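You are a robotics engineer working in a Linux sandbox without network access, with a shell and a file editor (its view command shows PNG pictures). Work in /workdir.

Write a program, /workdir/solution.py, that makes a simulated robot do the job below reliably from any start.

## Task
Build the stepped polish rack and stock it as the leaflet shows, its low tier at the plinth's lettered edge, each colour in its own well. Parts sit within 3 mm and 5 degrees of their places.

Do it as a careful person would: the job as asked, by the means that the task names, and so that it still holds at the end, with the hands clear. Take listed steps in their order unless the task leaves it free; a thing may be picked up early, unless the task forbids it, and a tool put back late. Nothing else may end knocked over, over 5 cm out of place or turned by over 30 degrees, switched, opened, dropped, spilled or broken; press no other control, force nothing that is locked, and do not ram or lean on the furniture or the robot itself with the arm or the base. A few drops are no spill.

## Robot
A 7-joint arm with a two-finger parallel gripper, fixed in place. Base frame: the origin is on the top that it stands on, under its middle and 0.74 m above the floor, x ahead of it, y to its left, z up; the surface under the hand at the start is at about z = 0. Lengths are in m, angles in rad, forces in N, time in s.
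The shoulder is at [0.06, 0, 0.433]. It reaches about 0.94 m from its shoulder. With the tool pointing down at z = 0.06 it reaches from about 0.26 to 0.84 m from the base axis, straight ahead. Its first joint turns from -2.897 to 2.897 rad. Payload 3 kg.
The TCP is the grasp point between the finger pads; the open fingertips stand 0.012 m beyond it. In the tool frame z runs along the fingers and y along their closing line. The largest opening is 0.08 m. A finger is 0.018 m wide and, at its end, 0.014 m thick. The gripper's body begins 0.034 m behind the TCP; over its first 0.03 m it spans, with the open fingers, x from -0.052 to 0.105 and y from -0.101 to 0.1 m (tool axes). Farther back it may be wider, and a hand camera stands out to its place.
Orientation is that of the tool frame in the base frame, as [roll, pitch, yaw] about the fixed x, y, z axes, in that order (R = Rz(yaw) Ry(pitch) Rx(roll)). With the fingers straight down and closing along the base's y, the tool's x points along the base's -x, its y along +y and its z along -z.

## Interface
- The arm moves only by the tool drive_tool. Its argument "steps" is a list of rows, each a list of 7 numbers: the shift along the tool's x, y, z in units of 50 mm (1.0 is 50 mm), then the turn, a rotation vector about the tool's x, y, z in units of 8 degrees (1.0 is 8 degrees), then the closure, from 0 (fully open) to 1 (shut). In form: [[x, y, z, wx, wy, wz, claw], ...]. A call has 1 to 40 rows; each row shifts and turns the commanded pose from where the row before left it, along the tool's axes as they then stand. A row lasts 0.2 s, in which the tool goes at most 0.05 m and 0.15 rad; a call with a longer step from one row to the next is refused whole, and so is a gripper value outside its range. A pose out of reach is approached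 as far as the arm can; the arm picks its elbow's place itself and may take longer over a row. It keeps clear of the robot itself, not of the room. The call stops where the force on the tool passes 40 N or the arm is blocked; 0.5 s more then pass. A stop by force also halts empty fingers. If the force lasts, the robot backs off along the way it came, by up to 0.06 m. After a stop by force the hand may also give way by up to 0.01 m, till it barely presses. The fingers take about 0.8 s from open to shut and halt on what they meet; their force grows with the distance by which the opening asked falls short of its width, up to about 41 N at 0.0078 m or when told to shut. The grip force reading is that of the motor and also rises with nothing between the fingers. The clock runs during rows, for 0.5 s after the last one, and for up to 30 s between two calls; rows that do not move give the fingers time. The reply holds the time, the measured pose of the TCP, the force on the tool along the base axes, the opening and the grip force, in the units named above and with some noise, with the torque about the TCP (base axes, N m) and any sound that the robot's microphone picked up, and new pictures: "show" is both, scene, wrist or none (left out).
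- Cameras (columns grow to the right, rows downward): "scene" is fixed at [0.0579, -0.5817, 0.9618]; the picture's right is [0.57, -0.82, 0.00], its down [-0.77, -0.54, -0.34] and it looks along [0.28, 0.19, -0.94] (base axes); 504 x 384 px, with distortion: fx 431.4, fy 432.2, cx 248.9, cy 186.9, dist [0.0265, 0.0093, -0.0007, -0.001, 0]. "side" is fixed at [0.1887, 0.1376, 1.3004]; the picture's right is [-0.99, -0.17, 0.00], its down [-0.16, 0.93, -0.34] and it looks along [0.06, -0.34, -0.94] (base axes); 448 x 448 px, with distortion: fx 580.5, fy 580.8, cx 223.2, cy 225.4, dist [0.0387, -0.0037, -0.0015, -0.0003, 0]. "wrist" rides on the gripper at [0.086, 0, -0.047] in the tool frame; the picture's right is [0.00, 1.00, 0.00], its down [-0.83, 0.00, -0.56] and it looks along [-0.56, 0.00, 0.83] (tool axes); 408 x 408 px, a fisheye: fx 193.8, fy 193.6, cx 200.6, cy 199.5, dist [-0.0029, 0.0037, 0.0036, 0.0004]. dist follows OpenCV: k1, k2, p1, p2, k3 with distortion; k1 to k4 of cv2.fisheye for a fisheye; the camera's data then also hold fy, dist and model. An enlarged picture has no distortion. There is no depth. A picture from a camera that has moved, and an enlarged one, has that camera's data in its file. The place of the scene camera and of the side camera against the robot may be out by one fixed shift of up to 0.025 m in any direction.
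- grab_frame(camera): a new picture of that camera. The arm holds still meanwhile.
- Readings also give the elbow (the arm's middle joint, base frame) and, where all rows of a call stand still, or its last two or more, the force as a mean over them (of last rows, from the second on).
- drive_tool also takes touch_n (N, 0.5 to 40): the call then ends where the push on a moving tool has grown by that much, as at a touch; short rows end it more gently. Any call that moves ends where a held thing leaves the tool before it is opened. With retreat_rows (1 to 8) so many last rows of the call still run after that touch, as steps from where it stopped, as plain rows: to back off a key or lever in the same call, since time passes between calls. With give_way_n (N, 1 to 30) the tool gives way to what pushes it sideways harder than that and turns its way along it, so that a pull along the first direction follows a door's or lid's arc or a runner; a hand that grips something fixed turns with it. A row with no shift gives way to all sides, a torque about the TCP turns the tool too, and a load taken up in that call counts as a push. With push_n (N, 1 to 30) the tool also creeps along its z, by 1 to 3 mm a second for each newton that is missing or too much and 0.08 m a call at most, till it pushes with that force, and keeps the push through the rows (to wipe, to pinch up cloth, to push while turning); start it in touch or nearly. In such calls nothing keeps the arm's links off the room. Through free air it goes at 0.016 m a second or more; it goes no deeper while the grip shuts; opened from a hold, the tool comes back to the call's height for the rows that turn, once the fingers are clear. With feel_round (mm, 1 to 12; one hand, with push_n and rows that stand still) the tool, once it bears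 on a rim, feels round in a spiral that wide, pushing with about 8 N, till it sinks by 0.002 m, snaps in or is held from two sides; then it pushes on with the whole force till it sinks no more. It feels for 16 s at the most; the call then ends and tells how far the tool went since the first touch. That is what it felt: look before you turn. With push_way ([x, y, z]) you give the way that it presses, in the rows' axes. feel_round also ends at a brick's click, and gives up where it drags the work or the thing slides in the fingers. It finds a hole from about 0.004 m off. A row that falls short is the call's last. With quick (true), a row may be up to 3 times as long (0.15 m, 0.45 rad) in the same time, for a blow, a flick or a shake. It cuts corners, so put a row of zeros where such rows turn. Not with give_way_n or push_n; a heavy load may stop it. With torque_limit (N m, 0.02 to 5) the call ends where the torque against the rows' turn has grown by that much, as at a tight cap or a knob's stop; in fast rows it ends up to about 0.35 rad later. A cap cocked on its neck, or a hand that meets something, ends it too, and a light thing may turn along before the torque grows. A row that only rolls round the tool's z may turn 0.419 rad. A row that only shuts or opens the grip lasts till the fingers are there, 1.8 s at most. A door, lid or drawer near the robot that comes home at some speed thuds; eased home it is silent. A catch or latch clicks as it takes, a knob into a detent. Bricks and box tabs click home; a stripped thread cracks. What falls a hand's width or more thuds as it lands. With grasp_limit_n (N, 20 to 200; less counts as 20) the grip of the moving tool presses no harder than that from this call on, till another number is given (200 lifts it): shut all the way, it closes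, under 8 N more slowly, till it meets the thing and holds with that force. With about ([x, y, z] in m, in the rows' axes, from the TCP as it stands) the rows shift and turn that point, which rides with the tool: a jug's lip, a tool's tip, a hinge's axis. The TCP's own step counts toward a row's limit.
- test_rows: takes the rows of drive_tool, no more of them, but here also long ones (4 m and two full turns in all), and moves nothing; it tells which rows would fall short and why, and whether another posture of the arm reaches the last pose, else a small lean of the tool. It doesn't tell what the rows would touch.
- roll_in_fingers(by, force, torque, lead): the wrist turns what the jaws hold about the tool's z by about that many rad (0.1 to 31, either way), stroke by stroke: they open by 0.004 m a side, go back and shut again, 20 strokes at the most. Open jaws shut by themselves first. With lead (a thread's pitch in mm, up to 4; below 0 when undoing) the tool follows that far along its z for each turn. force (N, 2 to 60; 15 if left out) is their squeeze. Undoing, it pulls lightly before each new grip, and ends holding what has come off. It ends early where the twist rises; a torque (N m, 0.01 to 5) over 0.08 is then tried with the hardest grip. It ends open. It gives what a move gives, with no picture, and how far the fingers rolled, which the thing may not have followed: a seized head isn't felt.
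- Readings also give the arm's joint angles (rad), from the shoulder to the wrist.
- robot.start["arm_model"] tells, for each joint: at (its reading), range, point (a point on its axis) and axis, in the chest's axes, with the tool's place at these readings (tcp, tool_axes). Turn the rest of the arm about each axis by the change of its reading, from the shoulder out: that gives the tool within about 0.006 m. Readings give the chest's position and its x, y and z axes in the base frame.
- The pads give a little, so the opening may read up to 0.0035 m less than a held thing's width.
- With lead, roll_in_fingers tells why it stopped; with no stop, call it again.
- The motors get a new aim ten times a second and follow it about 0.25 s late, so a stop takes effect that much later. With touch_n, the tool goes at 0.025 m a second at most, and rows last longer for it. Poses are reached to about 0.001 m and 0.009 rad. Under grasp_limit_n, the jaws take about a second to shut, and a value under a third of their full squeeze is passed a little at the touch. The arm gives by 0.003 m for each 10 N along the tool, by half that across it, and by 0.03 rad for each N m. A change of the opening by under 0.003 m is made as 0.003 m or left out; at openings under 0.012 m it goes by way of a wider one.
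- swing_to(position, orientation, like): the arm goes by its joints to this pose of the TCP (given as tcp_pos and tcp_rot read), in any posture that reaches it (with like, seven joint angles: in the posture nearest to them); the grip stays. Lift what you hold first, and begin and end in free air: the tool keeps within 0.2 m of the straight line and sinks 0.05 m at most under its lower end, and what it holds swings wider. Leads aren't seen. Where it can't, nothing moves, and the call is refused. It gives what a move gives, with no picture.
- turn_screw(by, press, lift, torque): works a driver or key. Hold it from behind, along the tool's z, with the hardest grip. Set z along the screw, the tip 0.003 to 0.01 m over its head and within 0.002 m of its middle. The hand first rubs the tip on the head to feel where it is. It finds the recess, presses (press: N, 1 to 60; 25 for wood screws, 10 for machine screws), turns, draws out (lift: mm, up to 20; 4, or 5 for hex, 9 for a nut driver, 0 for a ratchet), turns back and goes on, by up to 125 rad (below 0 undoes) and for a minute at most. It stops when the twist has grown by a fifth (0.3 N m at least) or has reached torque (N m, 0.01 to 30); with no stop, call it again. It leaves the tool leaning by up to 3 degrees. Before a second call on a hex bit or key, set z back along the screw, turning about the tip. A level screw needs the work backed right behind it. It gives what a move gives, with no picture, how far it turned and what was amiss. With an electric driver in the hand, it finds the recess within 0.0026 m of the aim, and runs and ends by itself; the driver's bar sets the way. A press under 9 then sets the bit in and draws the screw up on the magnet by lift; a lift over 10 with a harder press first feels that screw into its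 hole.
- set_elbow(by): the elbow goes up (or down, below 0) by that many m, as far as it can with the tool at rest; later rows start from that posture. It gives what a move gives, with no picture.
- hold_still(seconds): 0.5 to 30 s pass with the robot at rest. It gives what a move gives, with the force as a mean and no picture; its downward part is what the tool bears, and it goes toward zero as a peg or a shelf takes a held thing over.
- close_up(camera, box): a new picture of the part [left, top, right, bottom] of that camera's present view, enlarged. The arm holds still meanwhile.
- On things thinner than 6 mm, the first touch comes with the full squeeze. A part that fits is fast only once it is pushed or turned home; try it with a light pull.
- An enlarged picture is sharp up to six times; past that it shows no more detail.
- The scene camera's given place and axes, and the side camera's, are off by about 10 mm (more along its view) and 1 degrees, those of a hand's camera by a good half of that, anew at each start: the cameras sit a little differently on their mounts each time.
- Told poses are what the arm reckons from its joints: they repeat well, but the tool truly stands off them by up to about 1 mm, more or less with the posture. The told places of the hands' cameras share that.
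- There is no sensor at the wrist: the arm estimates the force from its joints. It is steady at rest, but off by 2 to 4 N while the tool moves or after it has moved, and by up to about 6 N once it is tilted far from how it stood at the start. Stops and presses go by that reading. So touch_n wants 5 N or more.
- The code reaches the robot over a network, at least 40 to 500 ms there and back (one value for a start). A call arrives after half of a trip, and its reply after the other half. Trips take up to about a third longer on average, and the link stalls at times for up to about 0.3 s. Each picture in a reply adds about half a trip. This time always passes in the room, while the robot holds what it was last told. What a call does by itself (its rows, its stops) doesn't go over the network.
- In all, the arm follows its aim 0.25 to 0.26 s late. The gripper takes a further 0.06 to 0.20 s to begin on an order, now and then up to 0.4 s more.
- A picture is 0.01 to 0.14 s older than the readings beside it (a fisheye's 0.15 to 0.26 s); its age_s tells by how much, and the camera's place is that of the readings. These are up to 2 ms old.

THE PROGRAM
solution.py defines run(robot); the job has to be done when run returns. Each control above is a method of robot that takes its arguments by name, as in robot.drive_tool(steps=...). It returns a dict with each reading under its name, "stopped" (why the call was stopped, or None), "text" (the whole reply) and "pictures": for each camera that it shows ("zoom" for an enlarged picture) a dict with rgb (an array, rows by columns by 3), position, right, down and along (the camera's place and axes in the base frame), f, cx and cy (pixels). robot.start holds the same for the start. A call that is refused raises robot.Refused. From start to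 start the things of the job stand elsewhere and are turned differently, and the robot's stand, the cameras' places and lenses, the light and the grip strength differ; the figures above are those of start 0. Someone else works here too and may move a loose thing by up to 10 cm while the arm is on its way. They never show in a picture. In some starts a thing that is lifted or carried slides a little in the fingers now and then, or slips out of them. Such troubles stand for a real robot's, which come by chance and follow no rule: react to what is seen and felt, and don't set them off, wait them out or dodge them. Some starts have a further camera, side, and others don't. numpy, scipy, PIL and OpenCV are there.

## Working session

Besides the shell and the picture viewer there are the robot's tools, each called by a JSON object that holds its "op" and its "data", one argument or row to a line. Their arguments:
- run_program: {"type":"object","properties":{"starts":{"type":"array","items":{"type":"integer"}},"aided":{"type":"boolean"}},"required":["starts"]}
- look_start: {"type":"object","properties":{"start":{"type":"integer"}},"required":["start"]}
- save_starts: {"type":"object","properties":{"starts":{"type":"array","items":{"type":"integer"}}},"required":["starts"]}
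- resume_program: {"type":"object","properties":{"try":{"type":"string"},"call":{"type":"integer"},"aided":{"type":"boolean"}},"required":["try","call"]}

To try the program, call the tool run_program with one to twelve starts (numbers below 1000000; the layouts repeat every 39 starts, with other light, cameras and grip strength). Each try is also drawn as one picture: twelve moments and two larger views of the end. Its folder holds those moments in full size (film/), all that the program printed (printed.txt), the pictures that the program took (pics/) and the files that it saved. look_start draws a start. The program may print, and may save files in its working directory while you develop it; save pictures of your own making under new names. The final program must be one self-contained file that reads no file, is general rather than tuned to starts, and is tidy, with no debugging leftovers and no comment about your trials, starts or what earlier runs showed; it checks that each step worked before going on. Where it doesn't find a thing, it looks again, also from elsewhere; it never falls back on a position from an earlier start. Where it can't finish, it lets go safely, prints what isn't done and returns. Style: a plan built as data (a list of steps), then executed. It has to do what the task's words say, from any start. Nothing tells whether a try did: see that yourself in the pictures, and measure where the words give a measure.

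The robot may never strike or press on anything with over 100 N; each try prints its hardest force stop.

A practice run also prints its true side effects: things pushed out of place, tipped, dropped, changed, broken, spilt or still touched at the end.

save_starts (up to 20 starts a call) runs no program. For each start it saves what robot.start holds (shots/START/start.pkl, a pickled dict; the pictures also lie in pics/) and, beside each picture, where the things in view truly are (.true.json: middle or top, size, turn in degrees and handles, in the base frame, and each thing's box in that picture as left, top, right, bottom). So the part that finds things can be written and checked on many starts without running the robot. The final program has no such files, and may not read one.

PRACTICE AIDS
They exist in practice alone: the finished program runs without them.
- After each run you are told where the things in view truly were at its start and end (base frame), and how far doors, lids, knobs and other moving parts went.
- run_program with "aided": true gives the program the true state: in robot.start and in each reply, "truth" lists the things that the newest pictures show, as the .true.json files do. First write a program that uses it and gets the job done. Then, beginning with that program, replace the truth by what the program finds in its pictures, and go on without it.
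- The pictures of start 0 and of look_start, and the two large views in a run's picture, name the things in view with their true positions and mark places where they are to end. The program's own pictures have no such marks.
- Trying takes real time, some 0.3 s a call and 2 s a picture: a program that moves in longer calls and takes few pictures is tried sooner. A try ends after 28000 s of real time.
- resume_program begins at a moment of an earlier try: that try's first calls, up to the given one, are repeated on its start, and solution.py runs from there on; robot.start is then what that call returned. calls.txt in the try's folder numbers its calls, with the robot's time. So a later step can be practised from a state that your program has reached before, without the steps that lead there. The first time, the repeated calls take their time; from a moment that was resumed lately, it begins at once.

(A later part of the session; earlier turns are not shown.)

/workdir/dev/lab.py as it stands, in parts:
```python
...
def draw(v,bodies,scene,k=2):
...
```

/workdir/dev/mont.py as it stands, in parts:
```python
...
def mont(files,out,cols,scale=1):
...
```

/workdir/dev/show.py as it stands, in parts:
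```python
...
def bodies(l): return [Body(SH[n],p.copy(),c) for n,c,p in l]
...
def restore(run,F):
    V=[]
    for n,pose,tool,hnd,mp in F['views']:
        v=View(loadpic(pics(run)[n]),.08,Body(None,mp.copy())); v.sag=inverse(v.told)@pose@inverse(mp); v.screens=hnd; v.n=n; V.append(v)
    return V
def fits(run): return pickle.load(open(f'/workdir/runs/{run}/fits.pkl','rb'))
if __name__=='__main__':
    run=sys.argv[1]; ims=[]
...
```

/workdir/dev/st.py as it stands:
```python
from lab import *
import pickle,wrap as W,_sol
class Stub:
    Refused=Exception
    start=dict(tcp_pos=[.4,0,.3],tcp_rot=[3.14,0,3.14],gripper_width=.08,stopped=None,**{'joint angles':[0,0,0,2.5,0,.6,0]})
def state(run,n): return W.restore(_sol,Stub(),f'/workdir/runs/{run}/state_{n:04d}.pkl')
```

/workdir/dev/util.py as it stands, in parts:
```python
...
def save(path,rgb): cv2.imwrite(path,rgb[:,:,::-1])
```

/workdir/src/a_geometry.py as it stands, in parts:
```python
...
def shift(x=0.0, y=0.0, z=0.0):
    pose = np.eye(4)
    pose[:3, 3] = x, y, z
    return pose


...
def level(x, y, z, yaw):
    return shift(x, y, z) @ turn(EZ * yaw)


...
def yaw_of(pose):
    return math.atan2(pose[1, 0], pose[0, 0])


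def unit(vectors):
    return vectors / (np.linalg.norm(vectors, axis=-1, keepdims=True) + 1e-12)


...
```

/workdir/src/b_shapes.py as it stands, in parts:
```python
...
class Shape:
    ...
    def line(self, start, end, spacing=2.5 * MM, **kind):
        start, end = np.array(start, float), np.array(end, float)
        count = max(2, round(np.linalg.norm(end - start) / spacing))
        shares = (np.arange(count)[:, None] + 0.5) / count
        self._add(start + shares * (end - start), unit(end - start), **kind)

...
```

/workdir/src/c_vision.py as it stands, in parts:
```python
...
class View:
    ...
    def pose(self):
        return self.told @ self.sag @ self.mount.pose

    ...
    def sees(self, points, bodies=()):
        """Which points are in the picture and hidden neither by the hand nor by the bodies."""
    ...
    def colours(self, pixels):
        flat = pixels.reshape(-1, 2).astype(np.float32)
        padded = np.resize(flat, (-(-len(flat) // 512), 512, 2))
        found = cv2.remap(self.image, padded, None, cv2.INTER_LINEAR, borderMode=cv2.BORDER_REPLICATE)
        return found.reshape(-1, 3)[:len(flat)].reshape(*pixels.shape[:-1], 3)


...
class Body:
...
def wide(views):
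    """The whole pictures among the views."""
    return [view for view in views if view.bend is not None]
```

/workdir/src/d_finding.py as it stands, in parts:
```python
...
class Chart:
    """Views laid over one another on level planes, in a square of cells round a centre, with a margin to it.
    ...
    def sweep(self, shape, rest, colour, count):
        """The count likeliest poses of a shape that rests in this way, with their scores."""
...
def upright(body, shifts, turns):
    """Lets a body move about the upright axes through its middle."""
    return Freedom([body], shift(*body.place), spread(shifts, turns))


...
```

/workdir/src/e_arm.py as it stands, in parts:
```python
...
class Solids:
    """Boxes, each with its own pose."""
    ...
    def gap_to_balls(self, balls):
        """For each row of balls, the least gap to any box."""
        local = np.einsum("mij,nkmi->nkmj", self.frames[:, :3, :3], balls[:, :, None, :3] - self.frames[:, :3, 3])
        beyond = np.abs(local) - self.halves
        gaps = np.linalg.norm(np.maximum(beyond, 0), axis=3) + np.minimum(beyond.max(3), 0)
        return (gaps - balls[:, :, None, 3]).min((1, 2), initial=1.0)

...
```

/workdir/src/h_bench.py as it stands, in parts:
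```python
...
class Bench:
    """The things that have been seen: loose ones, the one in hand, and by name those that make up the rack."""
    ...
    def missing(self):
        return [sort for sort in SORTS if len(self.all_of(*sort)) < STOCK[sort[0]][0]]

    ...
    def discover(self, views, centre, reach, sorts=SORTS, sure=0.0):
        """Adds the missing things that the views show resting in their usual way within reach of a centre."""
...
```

```bash
cd /workdir/dev; cat t10.py | head -50; cat > t40.py <<'EOF'
from show import *
import _sol,resource,time
run='020_start3'
F=[f for f in fits(run) if f['who']=='calibrate'][-1]
V=restore(run,F); B=Bench(); B.loose=bodies(F['after']); print(len(V),len(wide(V)),resource.getrusage(0).ru_maxrss/1e3)
sw=Chart.sweep
def s2(self,shape,*a):
    r=sw(self,shape,*a); print(shape.name,len(self.layers),len(self.tones),resource.getrusage(0).ru_maxrss/1e3); return r
Chart.sweep=s2
t=time.time(); B.discover(V,B.loose[0].place,.62); print(time.time()-t,B.missing())
EOF
OMP_NUM_THREADS=1 python3 t40.py
```

```text
from lab import *
import time,pickle
cal=pickle.load(open('/workdir/dev/cal.pkl','rb'))
for s in map(int,sys.argv[1:]):
    M=Body(None,np.eye(4)); V=[v for v in views_of(f'008_start{s}',M) if v.bend is not None]; T=true_bodies(s)
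    B=Bench(); print('--',s,offset(np.eye(4),cal[s])*1000)
    for k in range(len(V)):
        t=time.time()
        B.loose=[b for b in B.loose if b.shape in (PLINTH,TIER)]
        B.add_landmarks(V[k]); B.calibrate(V[:k+1],M,(12,12,8,6,4,3,2,1.5,1))
        B.discover(V[:k+1],np.mean([b.place for b in B.bodies],0),.62)
        err=[min(np.linalg.norm(b.place-q.place) for q in T if q.shape is b.shape)*1000 for b in B.bodies if b.shape is not LEAFLET]
        print(k,'%.1fs'%(time.time()-t),offset(cal[s],M.pose)*1000,'missing',[c or sh.name for sh,c in B.missing()],'err',np.round(err).astype(int))
7 5 109.252
leaflet 3 3 305.08
side 7 7 405.376
rail 8 8 435.076
bottle 10 12 498.052
bottle 14 19 591.112
bottle 14 21 591.112
bottle 14 26 591.112
bottle 14 28 591.112
bottle 14 33 591.112
bottle 14 35 591.112
bottle 14 40 591.112
bottle 14 42 591.112
bottle 14 47 591.112
bottle 14 49 591.112
bottle 14 54 591.112
bottle 14 56 591.112
bottle 14 61 597.0
bottle 14 63 600.968
bottle 14 68 610.824
bottle 14 70 614.792
bottle 14 75 624.776
30.4581880569458 []
```

```bash
cd /workdir/dev; cat > t41.py <<'EOF'
from show import *
import st,_sol,time
run='020_start45'; job=st.state(run,59); B=job.bench
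F=[f for f in fits(run) if f['who']=='rummage'][0]; V=restore(run,F); print([v.n for v in V])
for yaw in (-93,87):
    b=Body(SIDE,level(.312,-.062,.019,yaw*DEG),astray=True)
    fit([upright(b,6,10)],V,B.bodies,(6,5,4,2.5,1.5,1)); print(b.place*1000,b.pose[2,:3],yaw_of(b.pose)/DEG,b.support,b.evidence)
    if yaw==-93: mont([draw(v,[b],B.bodies+[b]) for v in V],'/workdir/view/a.png',3,.67)
print(B.last_seen)
ch=Chart(V,np.array([.33,-.06,0]),.13,B.white,.11,B.bodies)
for fl in (.01,.015,.019,.024): print(fl,[(np.round(p[:2,3]*1000),round(yaw_of(p)/DEG),round(s,2)) for p,s in ch.sweep(SIDE,shift(z=fl-.004),'',3)])
EOF
rm -f ../view/a.png; OMP_NUM_THREADS=1 python3 t41.py
```

```text
[62, 65, 68]
[311.71 -62.52  77.14] [ 0.01 -0.01  1.  ] -93.53994623666377 0.7564332734889289 498.3
[310.94 -62.26  76.46] [-0.01 -0.    1.  ] 86.50690310568544 0.37430118022894665 560.45
{(<_sol.Shape object at 0x7fc4c3cff110>, ''): array([ 0.3 , -0.06,  0.3 ])}
0.01 [(array([370., -13.]), 0, 0.72), (array([300., -78.]), -92, 0.7), (array([310.,  62.]), -92, 0.68)]
0.015 [(array([310.,  57.]), -97, 0.73), (array([375., -15.]), -5, 0.66), (array([238.,  22.]), 175, 0.61)]
0.019 [(array([ 440., -102.]), 28, 0.57), (array([310.,  57.]), -97, 0.56), (array([363.,  57.]), 143, 0.55)]
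0.024 [(array([360.,  55.]), 143, 0.57), (array([305.,  48.]), 97, 0.55), (array([430., -72.]), -180, 0.54)]
```

View /workdir/view/a.png

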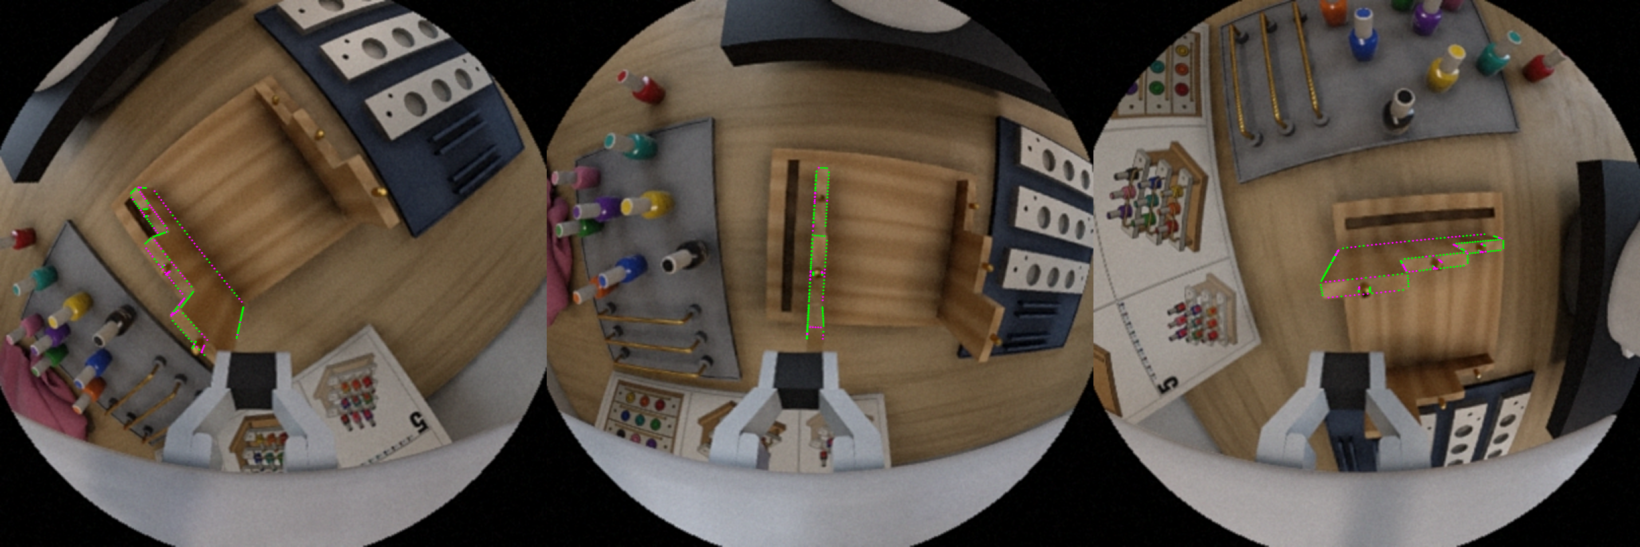

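```bash
cd /workdir/dev; cat > t42.py <<'EOF'
from show import *
import st,_sol,time
def edge_map(view):
    """For each pixel: how surely an edge runs through it, and the normal of the plane through that edge and the eye."""
    logs = cv2.GaussianBlur(np.log(view.image + 15), (0, 0), 0.8)
    gy, gx = np.gradient(1.5 * logs - 0.9 * logs.mean(2, keepdims=True), axis=(0, 1))
    across = dot(gx + 1j * gy, gx + 1j * gy)
    across = ndimage.gaussian_filter(across, 0.7)
    strength, across = np.abs(across).astype(np.float32) ** 0.5, np.exp(0.5j * np.angle(across))
    pixels = np.stack(np.meshgrid(*map(np.arange, view.size)), -1).astype(np.float32)
    step = np.stack([across.real, across.imag], -1).astype(np.float32)
    before, after = (cv2.remap(strength, pixels + k * step, None, cv2.INTER_LINEAR) for k in (-1, 1))
    crest = (strength > before) & (strength >= after) & (strength > THR)
    spots = pixels[crest] + step[crest] * (0.5 * (before - after) / (before - 2 * strength + after - 1e-9))[crest][:, None]
    rays = view.rays(spots) @ view.pose[:3, :3].T
    planes = unit(np.cross(rays, view.rays(spots + step[crest][:, ::-1] * (1, -1)) @ view.pose[:3, :3].T))
    clear = np.clip(strength[crest] / 0.05, 0, 1) * view.sees(view.pose[:3, 3] + rays)
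    index = np.zeros(crest.shape, int); index[crest] = np.arange(len(rays))
    nearest = index[tuple(ndimage.distance_transform_edt(~crest, return_distances=False, return_indices=True))]
    return dict(spots=spots, rays=rays, planes=planes, clear=clear, nearest=nearest)
THR=float(os.environ.get('THR',.015))
def cloud(views, centre, reach, top):
    maps=[edge_map(v) for v in views]; out=[]
    zs=np.arange(-.002,top,.001)
    for v,m in zip(views,maps):
        eye=v.pose[:3,3]; k=(m['clear']>0)&(m['rays'][:,2]<-.3)
        rays,planes,clear=m['rays'][k],m['planes'][k],m['clear'][k]
        P=eye+rays[:,None]*((zs-eye[2])/rays[:,2:])[...,None]
        k=(np.abs(P[...,:2]-centre[:2]).max(2)<reach).any(1); P,rays,planes,clear=P[k],rays[k],planes[k],clear[k]
        side=np.cross(planes,rays); tot=0; sw=0; cnt=0
        for w,n in zip(views,maps):
            if w is v: continue
            px=w.pixels(P); i=n['nearest'][tuple(np.clip(px.round().astype(int),0,w.size-1)[...,::-1].transpose(2,0,1))]
            d=px-n['spots'][i]; pl=n['planes'][i]
            off=dot(pl,unit(P-w.pose[:3,3]))*w.focal[0]
            wt=n['clear'][i]*np.exp(-.5*(off/.7)**2)*(dot(d,d)<3)
            c=dot(pl,side[:,None])+1j*dot(pl,rays[:,None])
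            tot=tot+wt*c*c; sw=sw+wt*np.abs(c)**2; cnt=cnt+wt
        lam=(sw-np.abs(tot))/2
        score=cnt-K*lam
        b=score.argmax(1); r=np.arange(len(b)); ang=np.angle(tot[r,b])/2
        D=-np.sin(ang)[:,None]*side+np.cos(ang)[:,None]*rays
        out.append(np.c_[P[r,b],D,score[r,b],sw[r,b]])
    return np.vstack(out)
K=float(os.environ.get('K',60))
if __name__=='__main__':
    run='020_start45'; job=st.state(run,59); B=job.bench
    F=[f for f in fits(run) if f['who']=='rummage']; V=restore(run,F[0]); 
    V2=restore(run,[f for f in F if len(f['views'])>3][0]); E=wide(restore(run,[f for f in fits(run) if f['who']=='examine'][0]))
    print([v.n for v in V2],[v.n for v in E])
    ims=[]
    for VV,th in ((V,1.0),(E,1.8),(V2,2.2)):
        t=time.time(); C=cloud(VV,np.array([.31,-.06,0]),.14,.15); print(len(C),time.time()-t)
        C=C[(C[:,6]>th)&(np.abs(C[:,:2]-(.31,-.06)).max(1)<.14)]
        g=Solids([(b.pose,b.shape.solids) for b in B.bodies]).gap_to_balls(np.c_[C[:,:3],0*C[:,0]][:,None]); C=C[(g>.002)&(C[:,2]>.003)]; print(len(C))
        for ax in ((0,1),(0,2)):
            im=np.zeros((560,560,3),np.uint8)
            for c in C:
                a,b=(c[:3]+s*.0012*c[3:6]-(.17,-.2,-.05) for s in (-1,1))
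                col=cv2.applyColorMap(np.uint8([[min(255,c[2]*1700)]]),cv2.COLORMAP_JET)[0,0].tolist()
                cv2.line(im,(int(a[ax[0]]*2000),560-int(a[ax[1]]*2000)),(int(b[ax[0]]*2000),560-int(b[ax[1]]*2000)),col,1)
            ims.append(im)
    cv2.imwrite('/workdir/view/a.png',np.vstack([np.hstack(ims[0::2]),np.hstack(ims[1::2])]))
EOF
rm -f ../view/a.png; OMP_NUM_THREADS=1 python3 t42.py
```

```text
[62, 65, 68, 79, 82, 85] [62, 65, 68, 71, 75]
41929 4.20147705078125
14025
66921 11.040523767471313
8173
53567 11.184349060058594
3692
```

View /workdir/view/a.png

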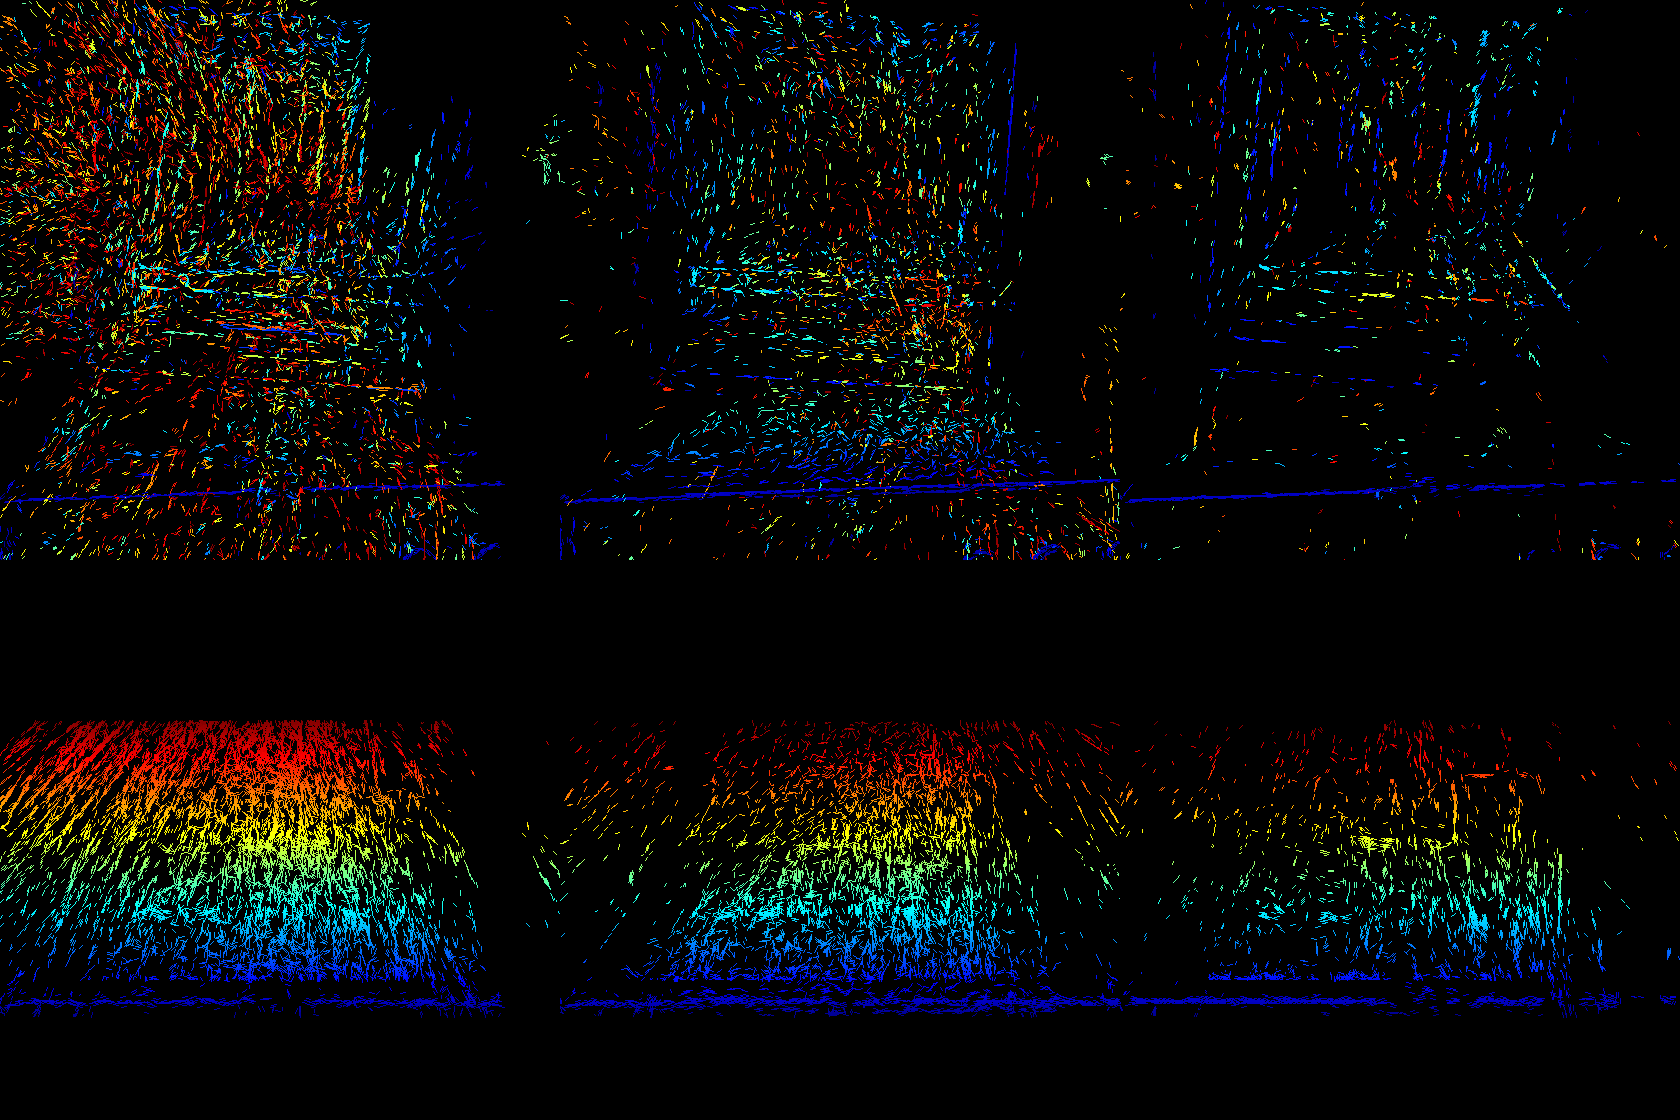

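```bash
cd /workdir/dev; cat > t43.py <<'EOF'
from show import *
import st,_sol,time
print(cv2.__version__, hasattr(cv2,'createLineSegmentDetector'))
def rect(view,centre,half=.75,n=400):
    eye=view.pose[:3,3]; z=unit(centre-eye); x=unit(np.cross(view.pose[:3,1],z)); R=np.array([x,np.cross(z,x),z])
    g=np.linspace(-half,half,n); D=np.stack([*np.meshgrid(g,g),np.ones((n,n))],-1)@R
    return view.colours(view.pixels(eye+D)),D
run='020_start45'; job=st.state(run,59); B=job.bench
F=[f for f in fits(run) if f['who']=='rummage']; V=restore(run,F[0]); ims=[]; i2=[]
for v in V:
    im,D=rect(v,np.array([.31,-.06,.03]))
    L=np.log(im+15); show=cv2.resize(np.clip(im*1.4,0,255).astype(np.uint8),None,fx=1.4,fy=1.4); s2=show.copy()
    for ch,col in ((L.mean(2),(0,255,0)),):
        g=np.clip((ch-np.log(15))*85,0,255).astype(np.uint8)
        lines=cv2.createLineSegmentDetector(cv2.LSD_REFINE_STD,.8,.7,.5).detect(g)[0][:,0]
        k=0
        for l in lines*1.4:
            if np.hypot(*(l[:2]-l[2:]))>12*1.4: cv2.line(s2,tuple(l[:2].astype(int)),tuple(l[2:].astype(int)),col,1); k+=1
        print(k)
    ims.append(show); i2.append(s2)
save('/workdir/view/a.png',np.vstack([np.hstack(ims),np.hstack(i2)]))
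EOF
rm -f ../view/a.png; OMP_NUM_THREADS=1 python3 t43.py
```

```text
4.12.0 True
300
264
246
```

View /workdir/view/a.png

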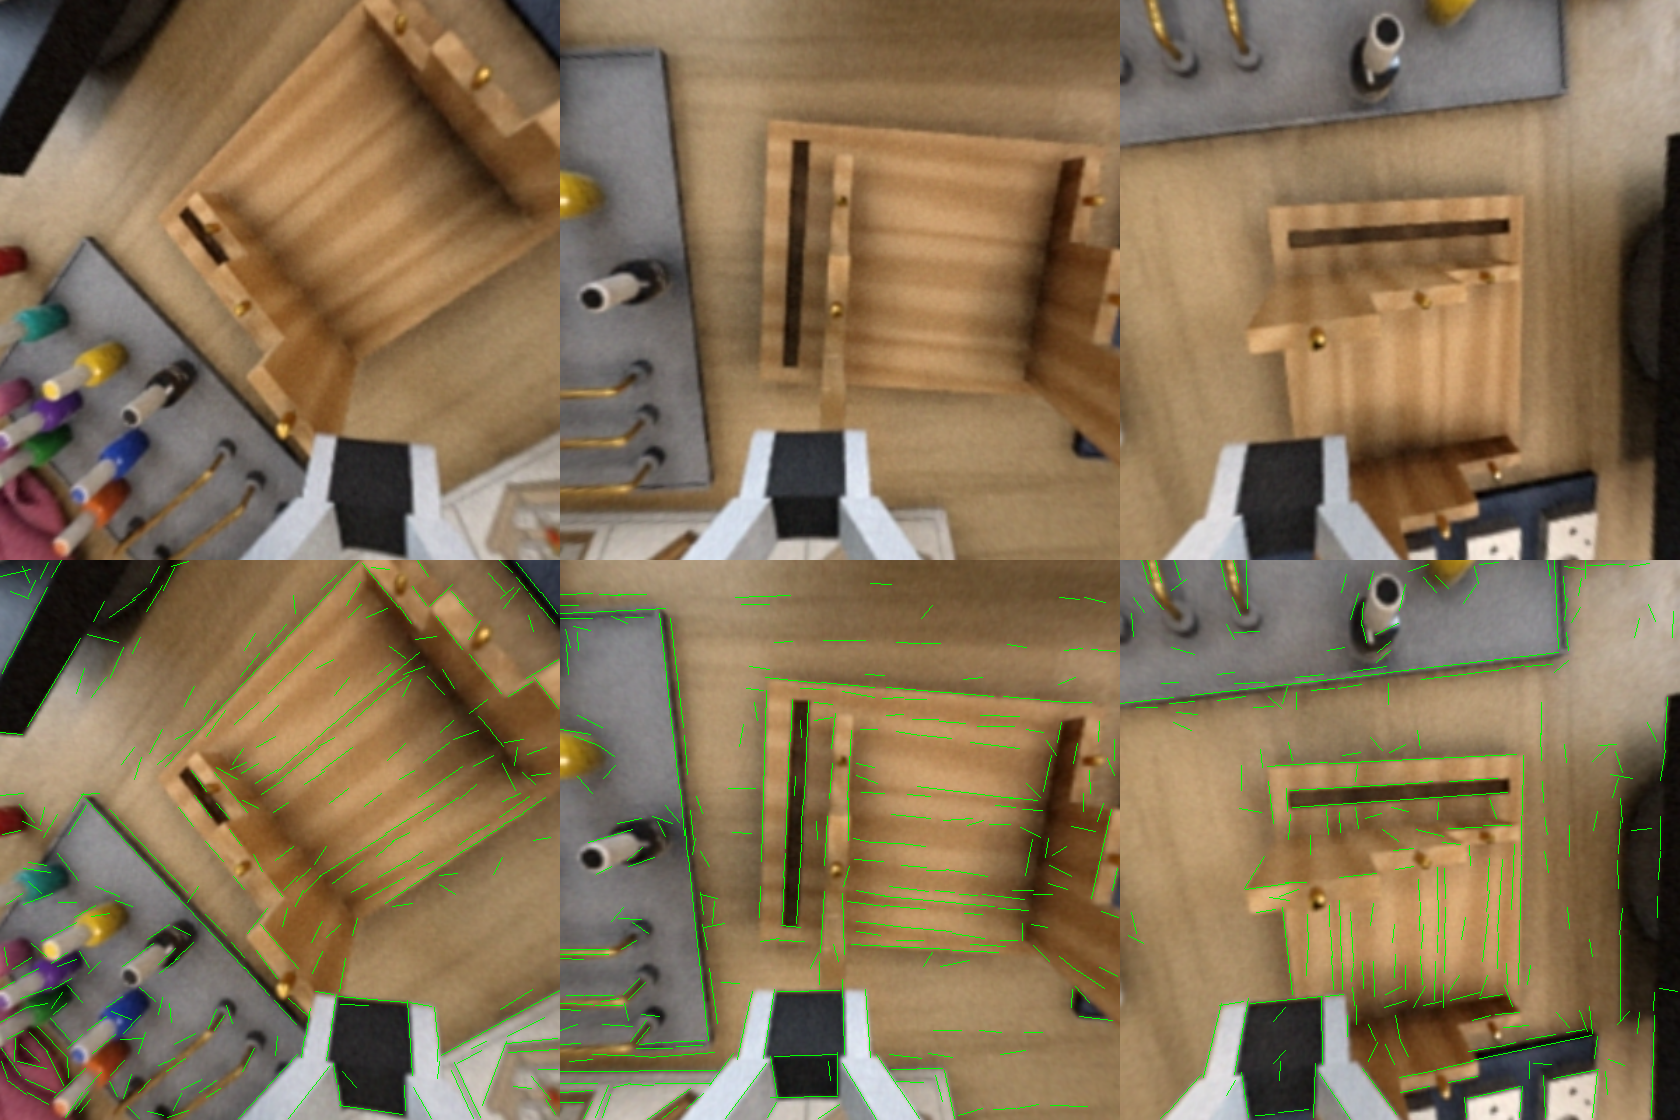

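```bash
cd /workdir/dev; cat > t44.py <<'EOF'
from show import *
import st,_sol,time
ims=[]
for run,who,k in (('020_start45','rummage',0),('020_start9','calibrate',-1)):
    F=[f for f in fits(run) if f['who']==who]; V=wide(restore(run,F[k]))[:3]; r=[[],[]]
    for v in V:
        L=np.log(v.image+8); 
        y=L[...,1]-L[...,2]-.3*(L[...,0]-L[...,1])
        d=cv2.GaussianBlur(y,(0,0),1.1)-cv2.morphologyEx(cv2.GaussianBlur(y,(0,0),1.1),cv2.MORPH_OPEN,cv2.getStructuringElement(2,(11,11)))
        r[0].append(v.rgb); r[1].append(np.repeat(np.clip(d*500,0,255).astype(np.uint8)[...,None],3,2))
    ims.append(np.hstack([r[0][0]]+r[1]))
save('/workdir/view/a.png',np.vstack(ims))
EOF
rm -f ../view/a.png; OMP_NUM_THREADS=1 python3 t44.py
```

```text
(no output)
```

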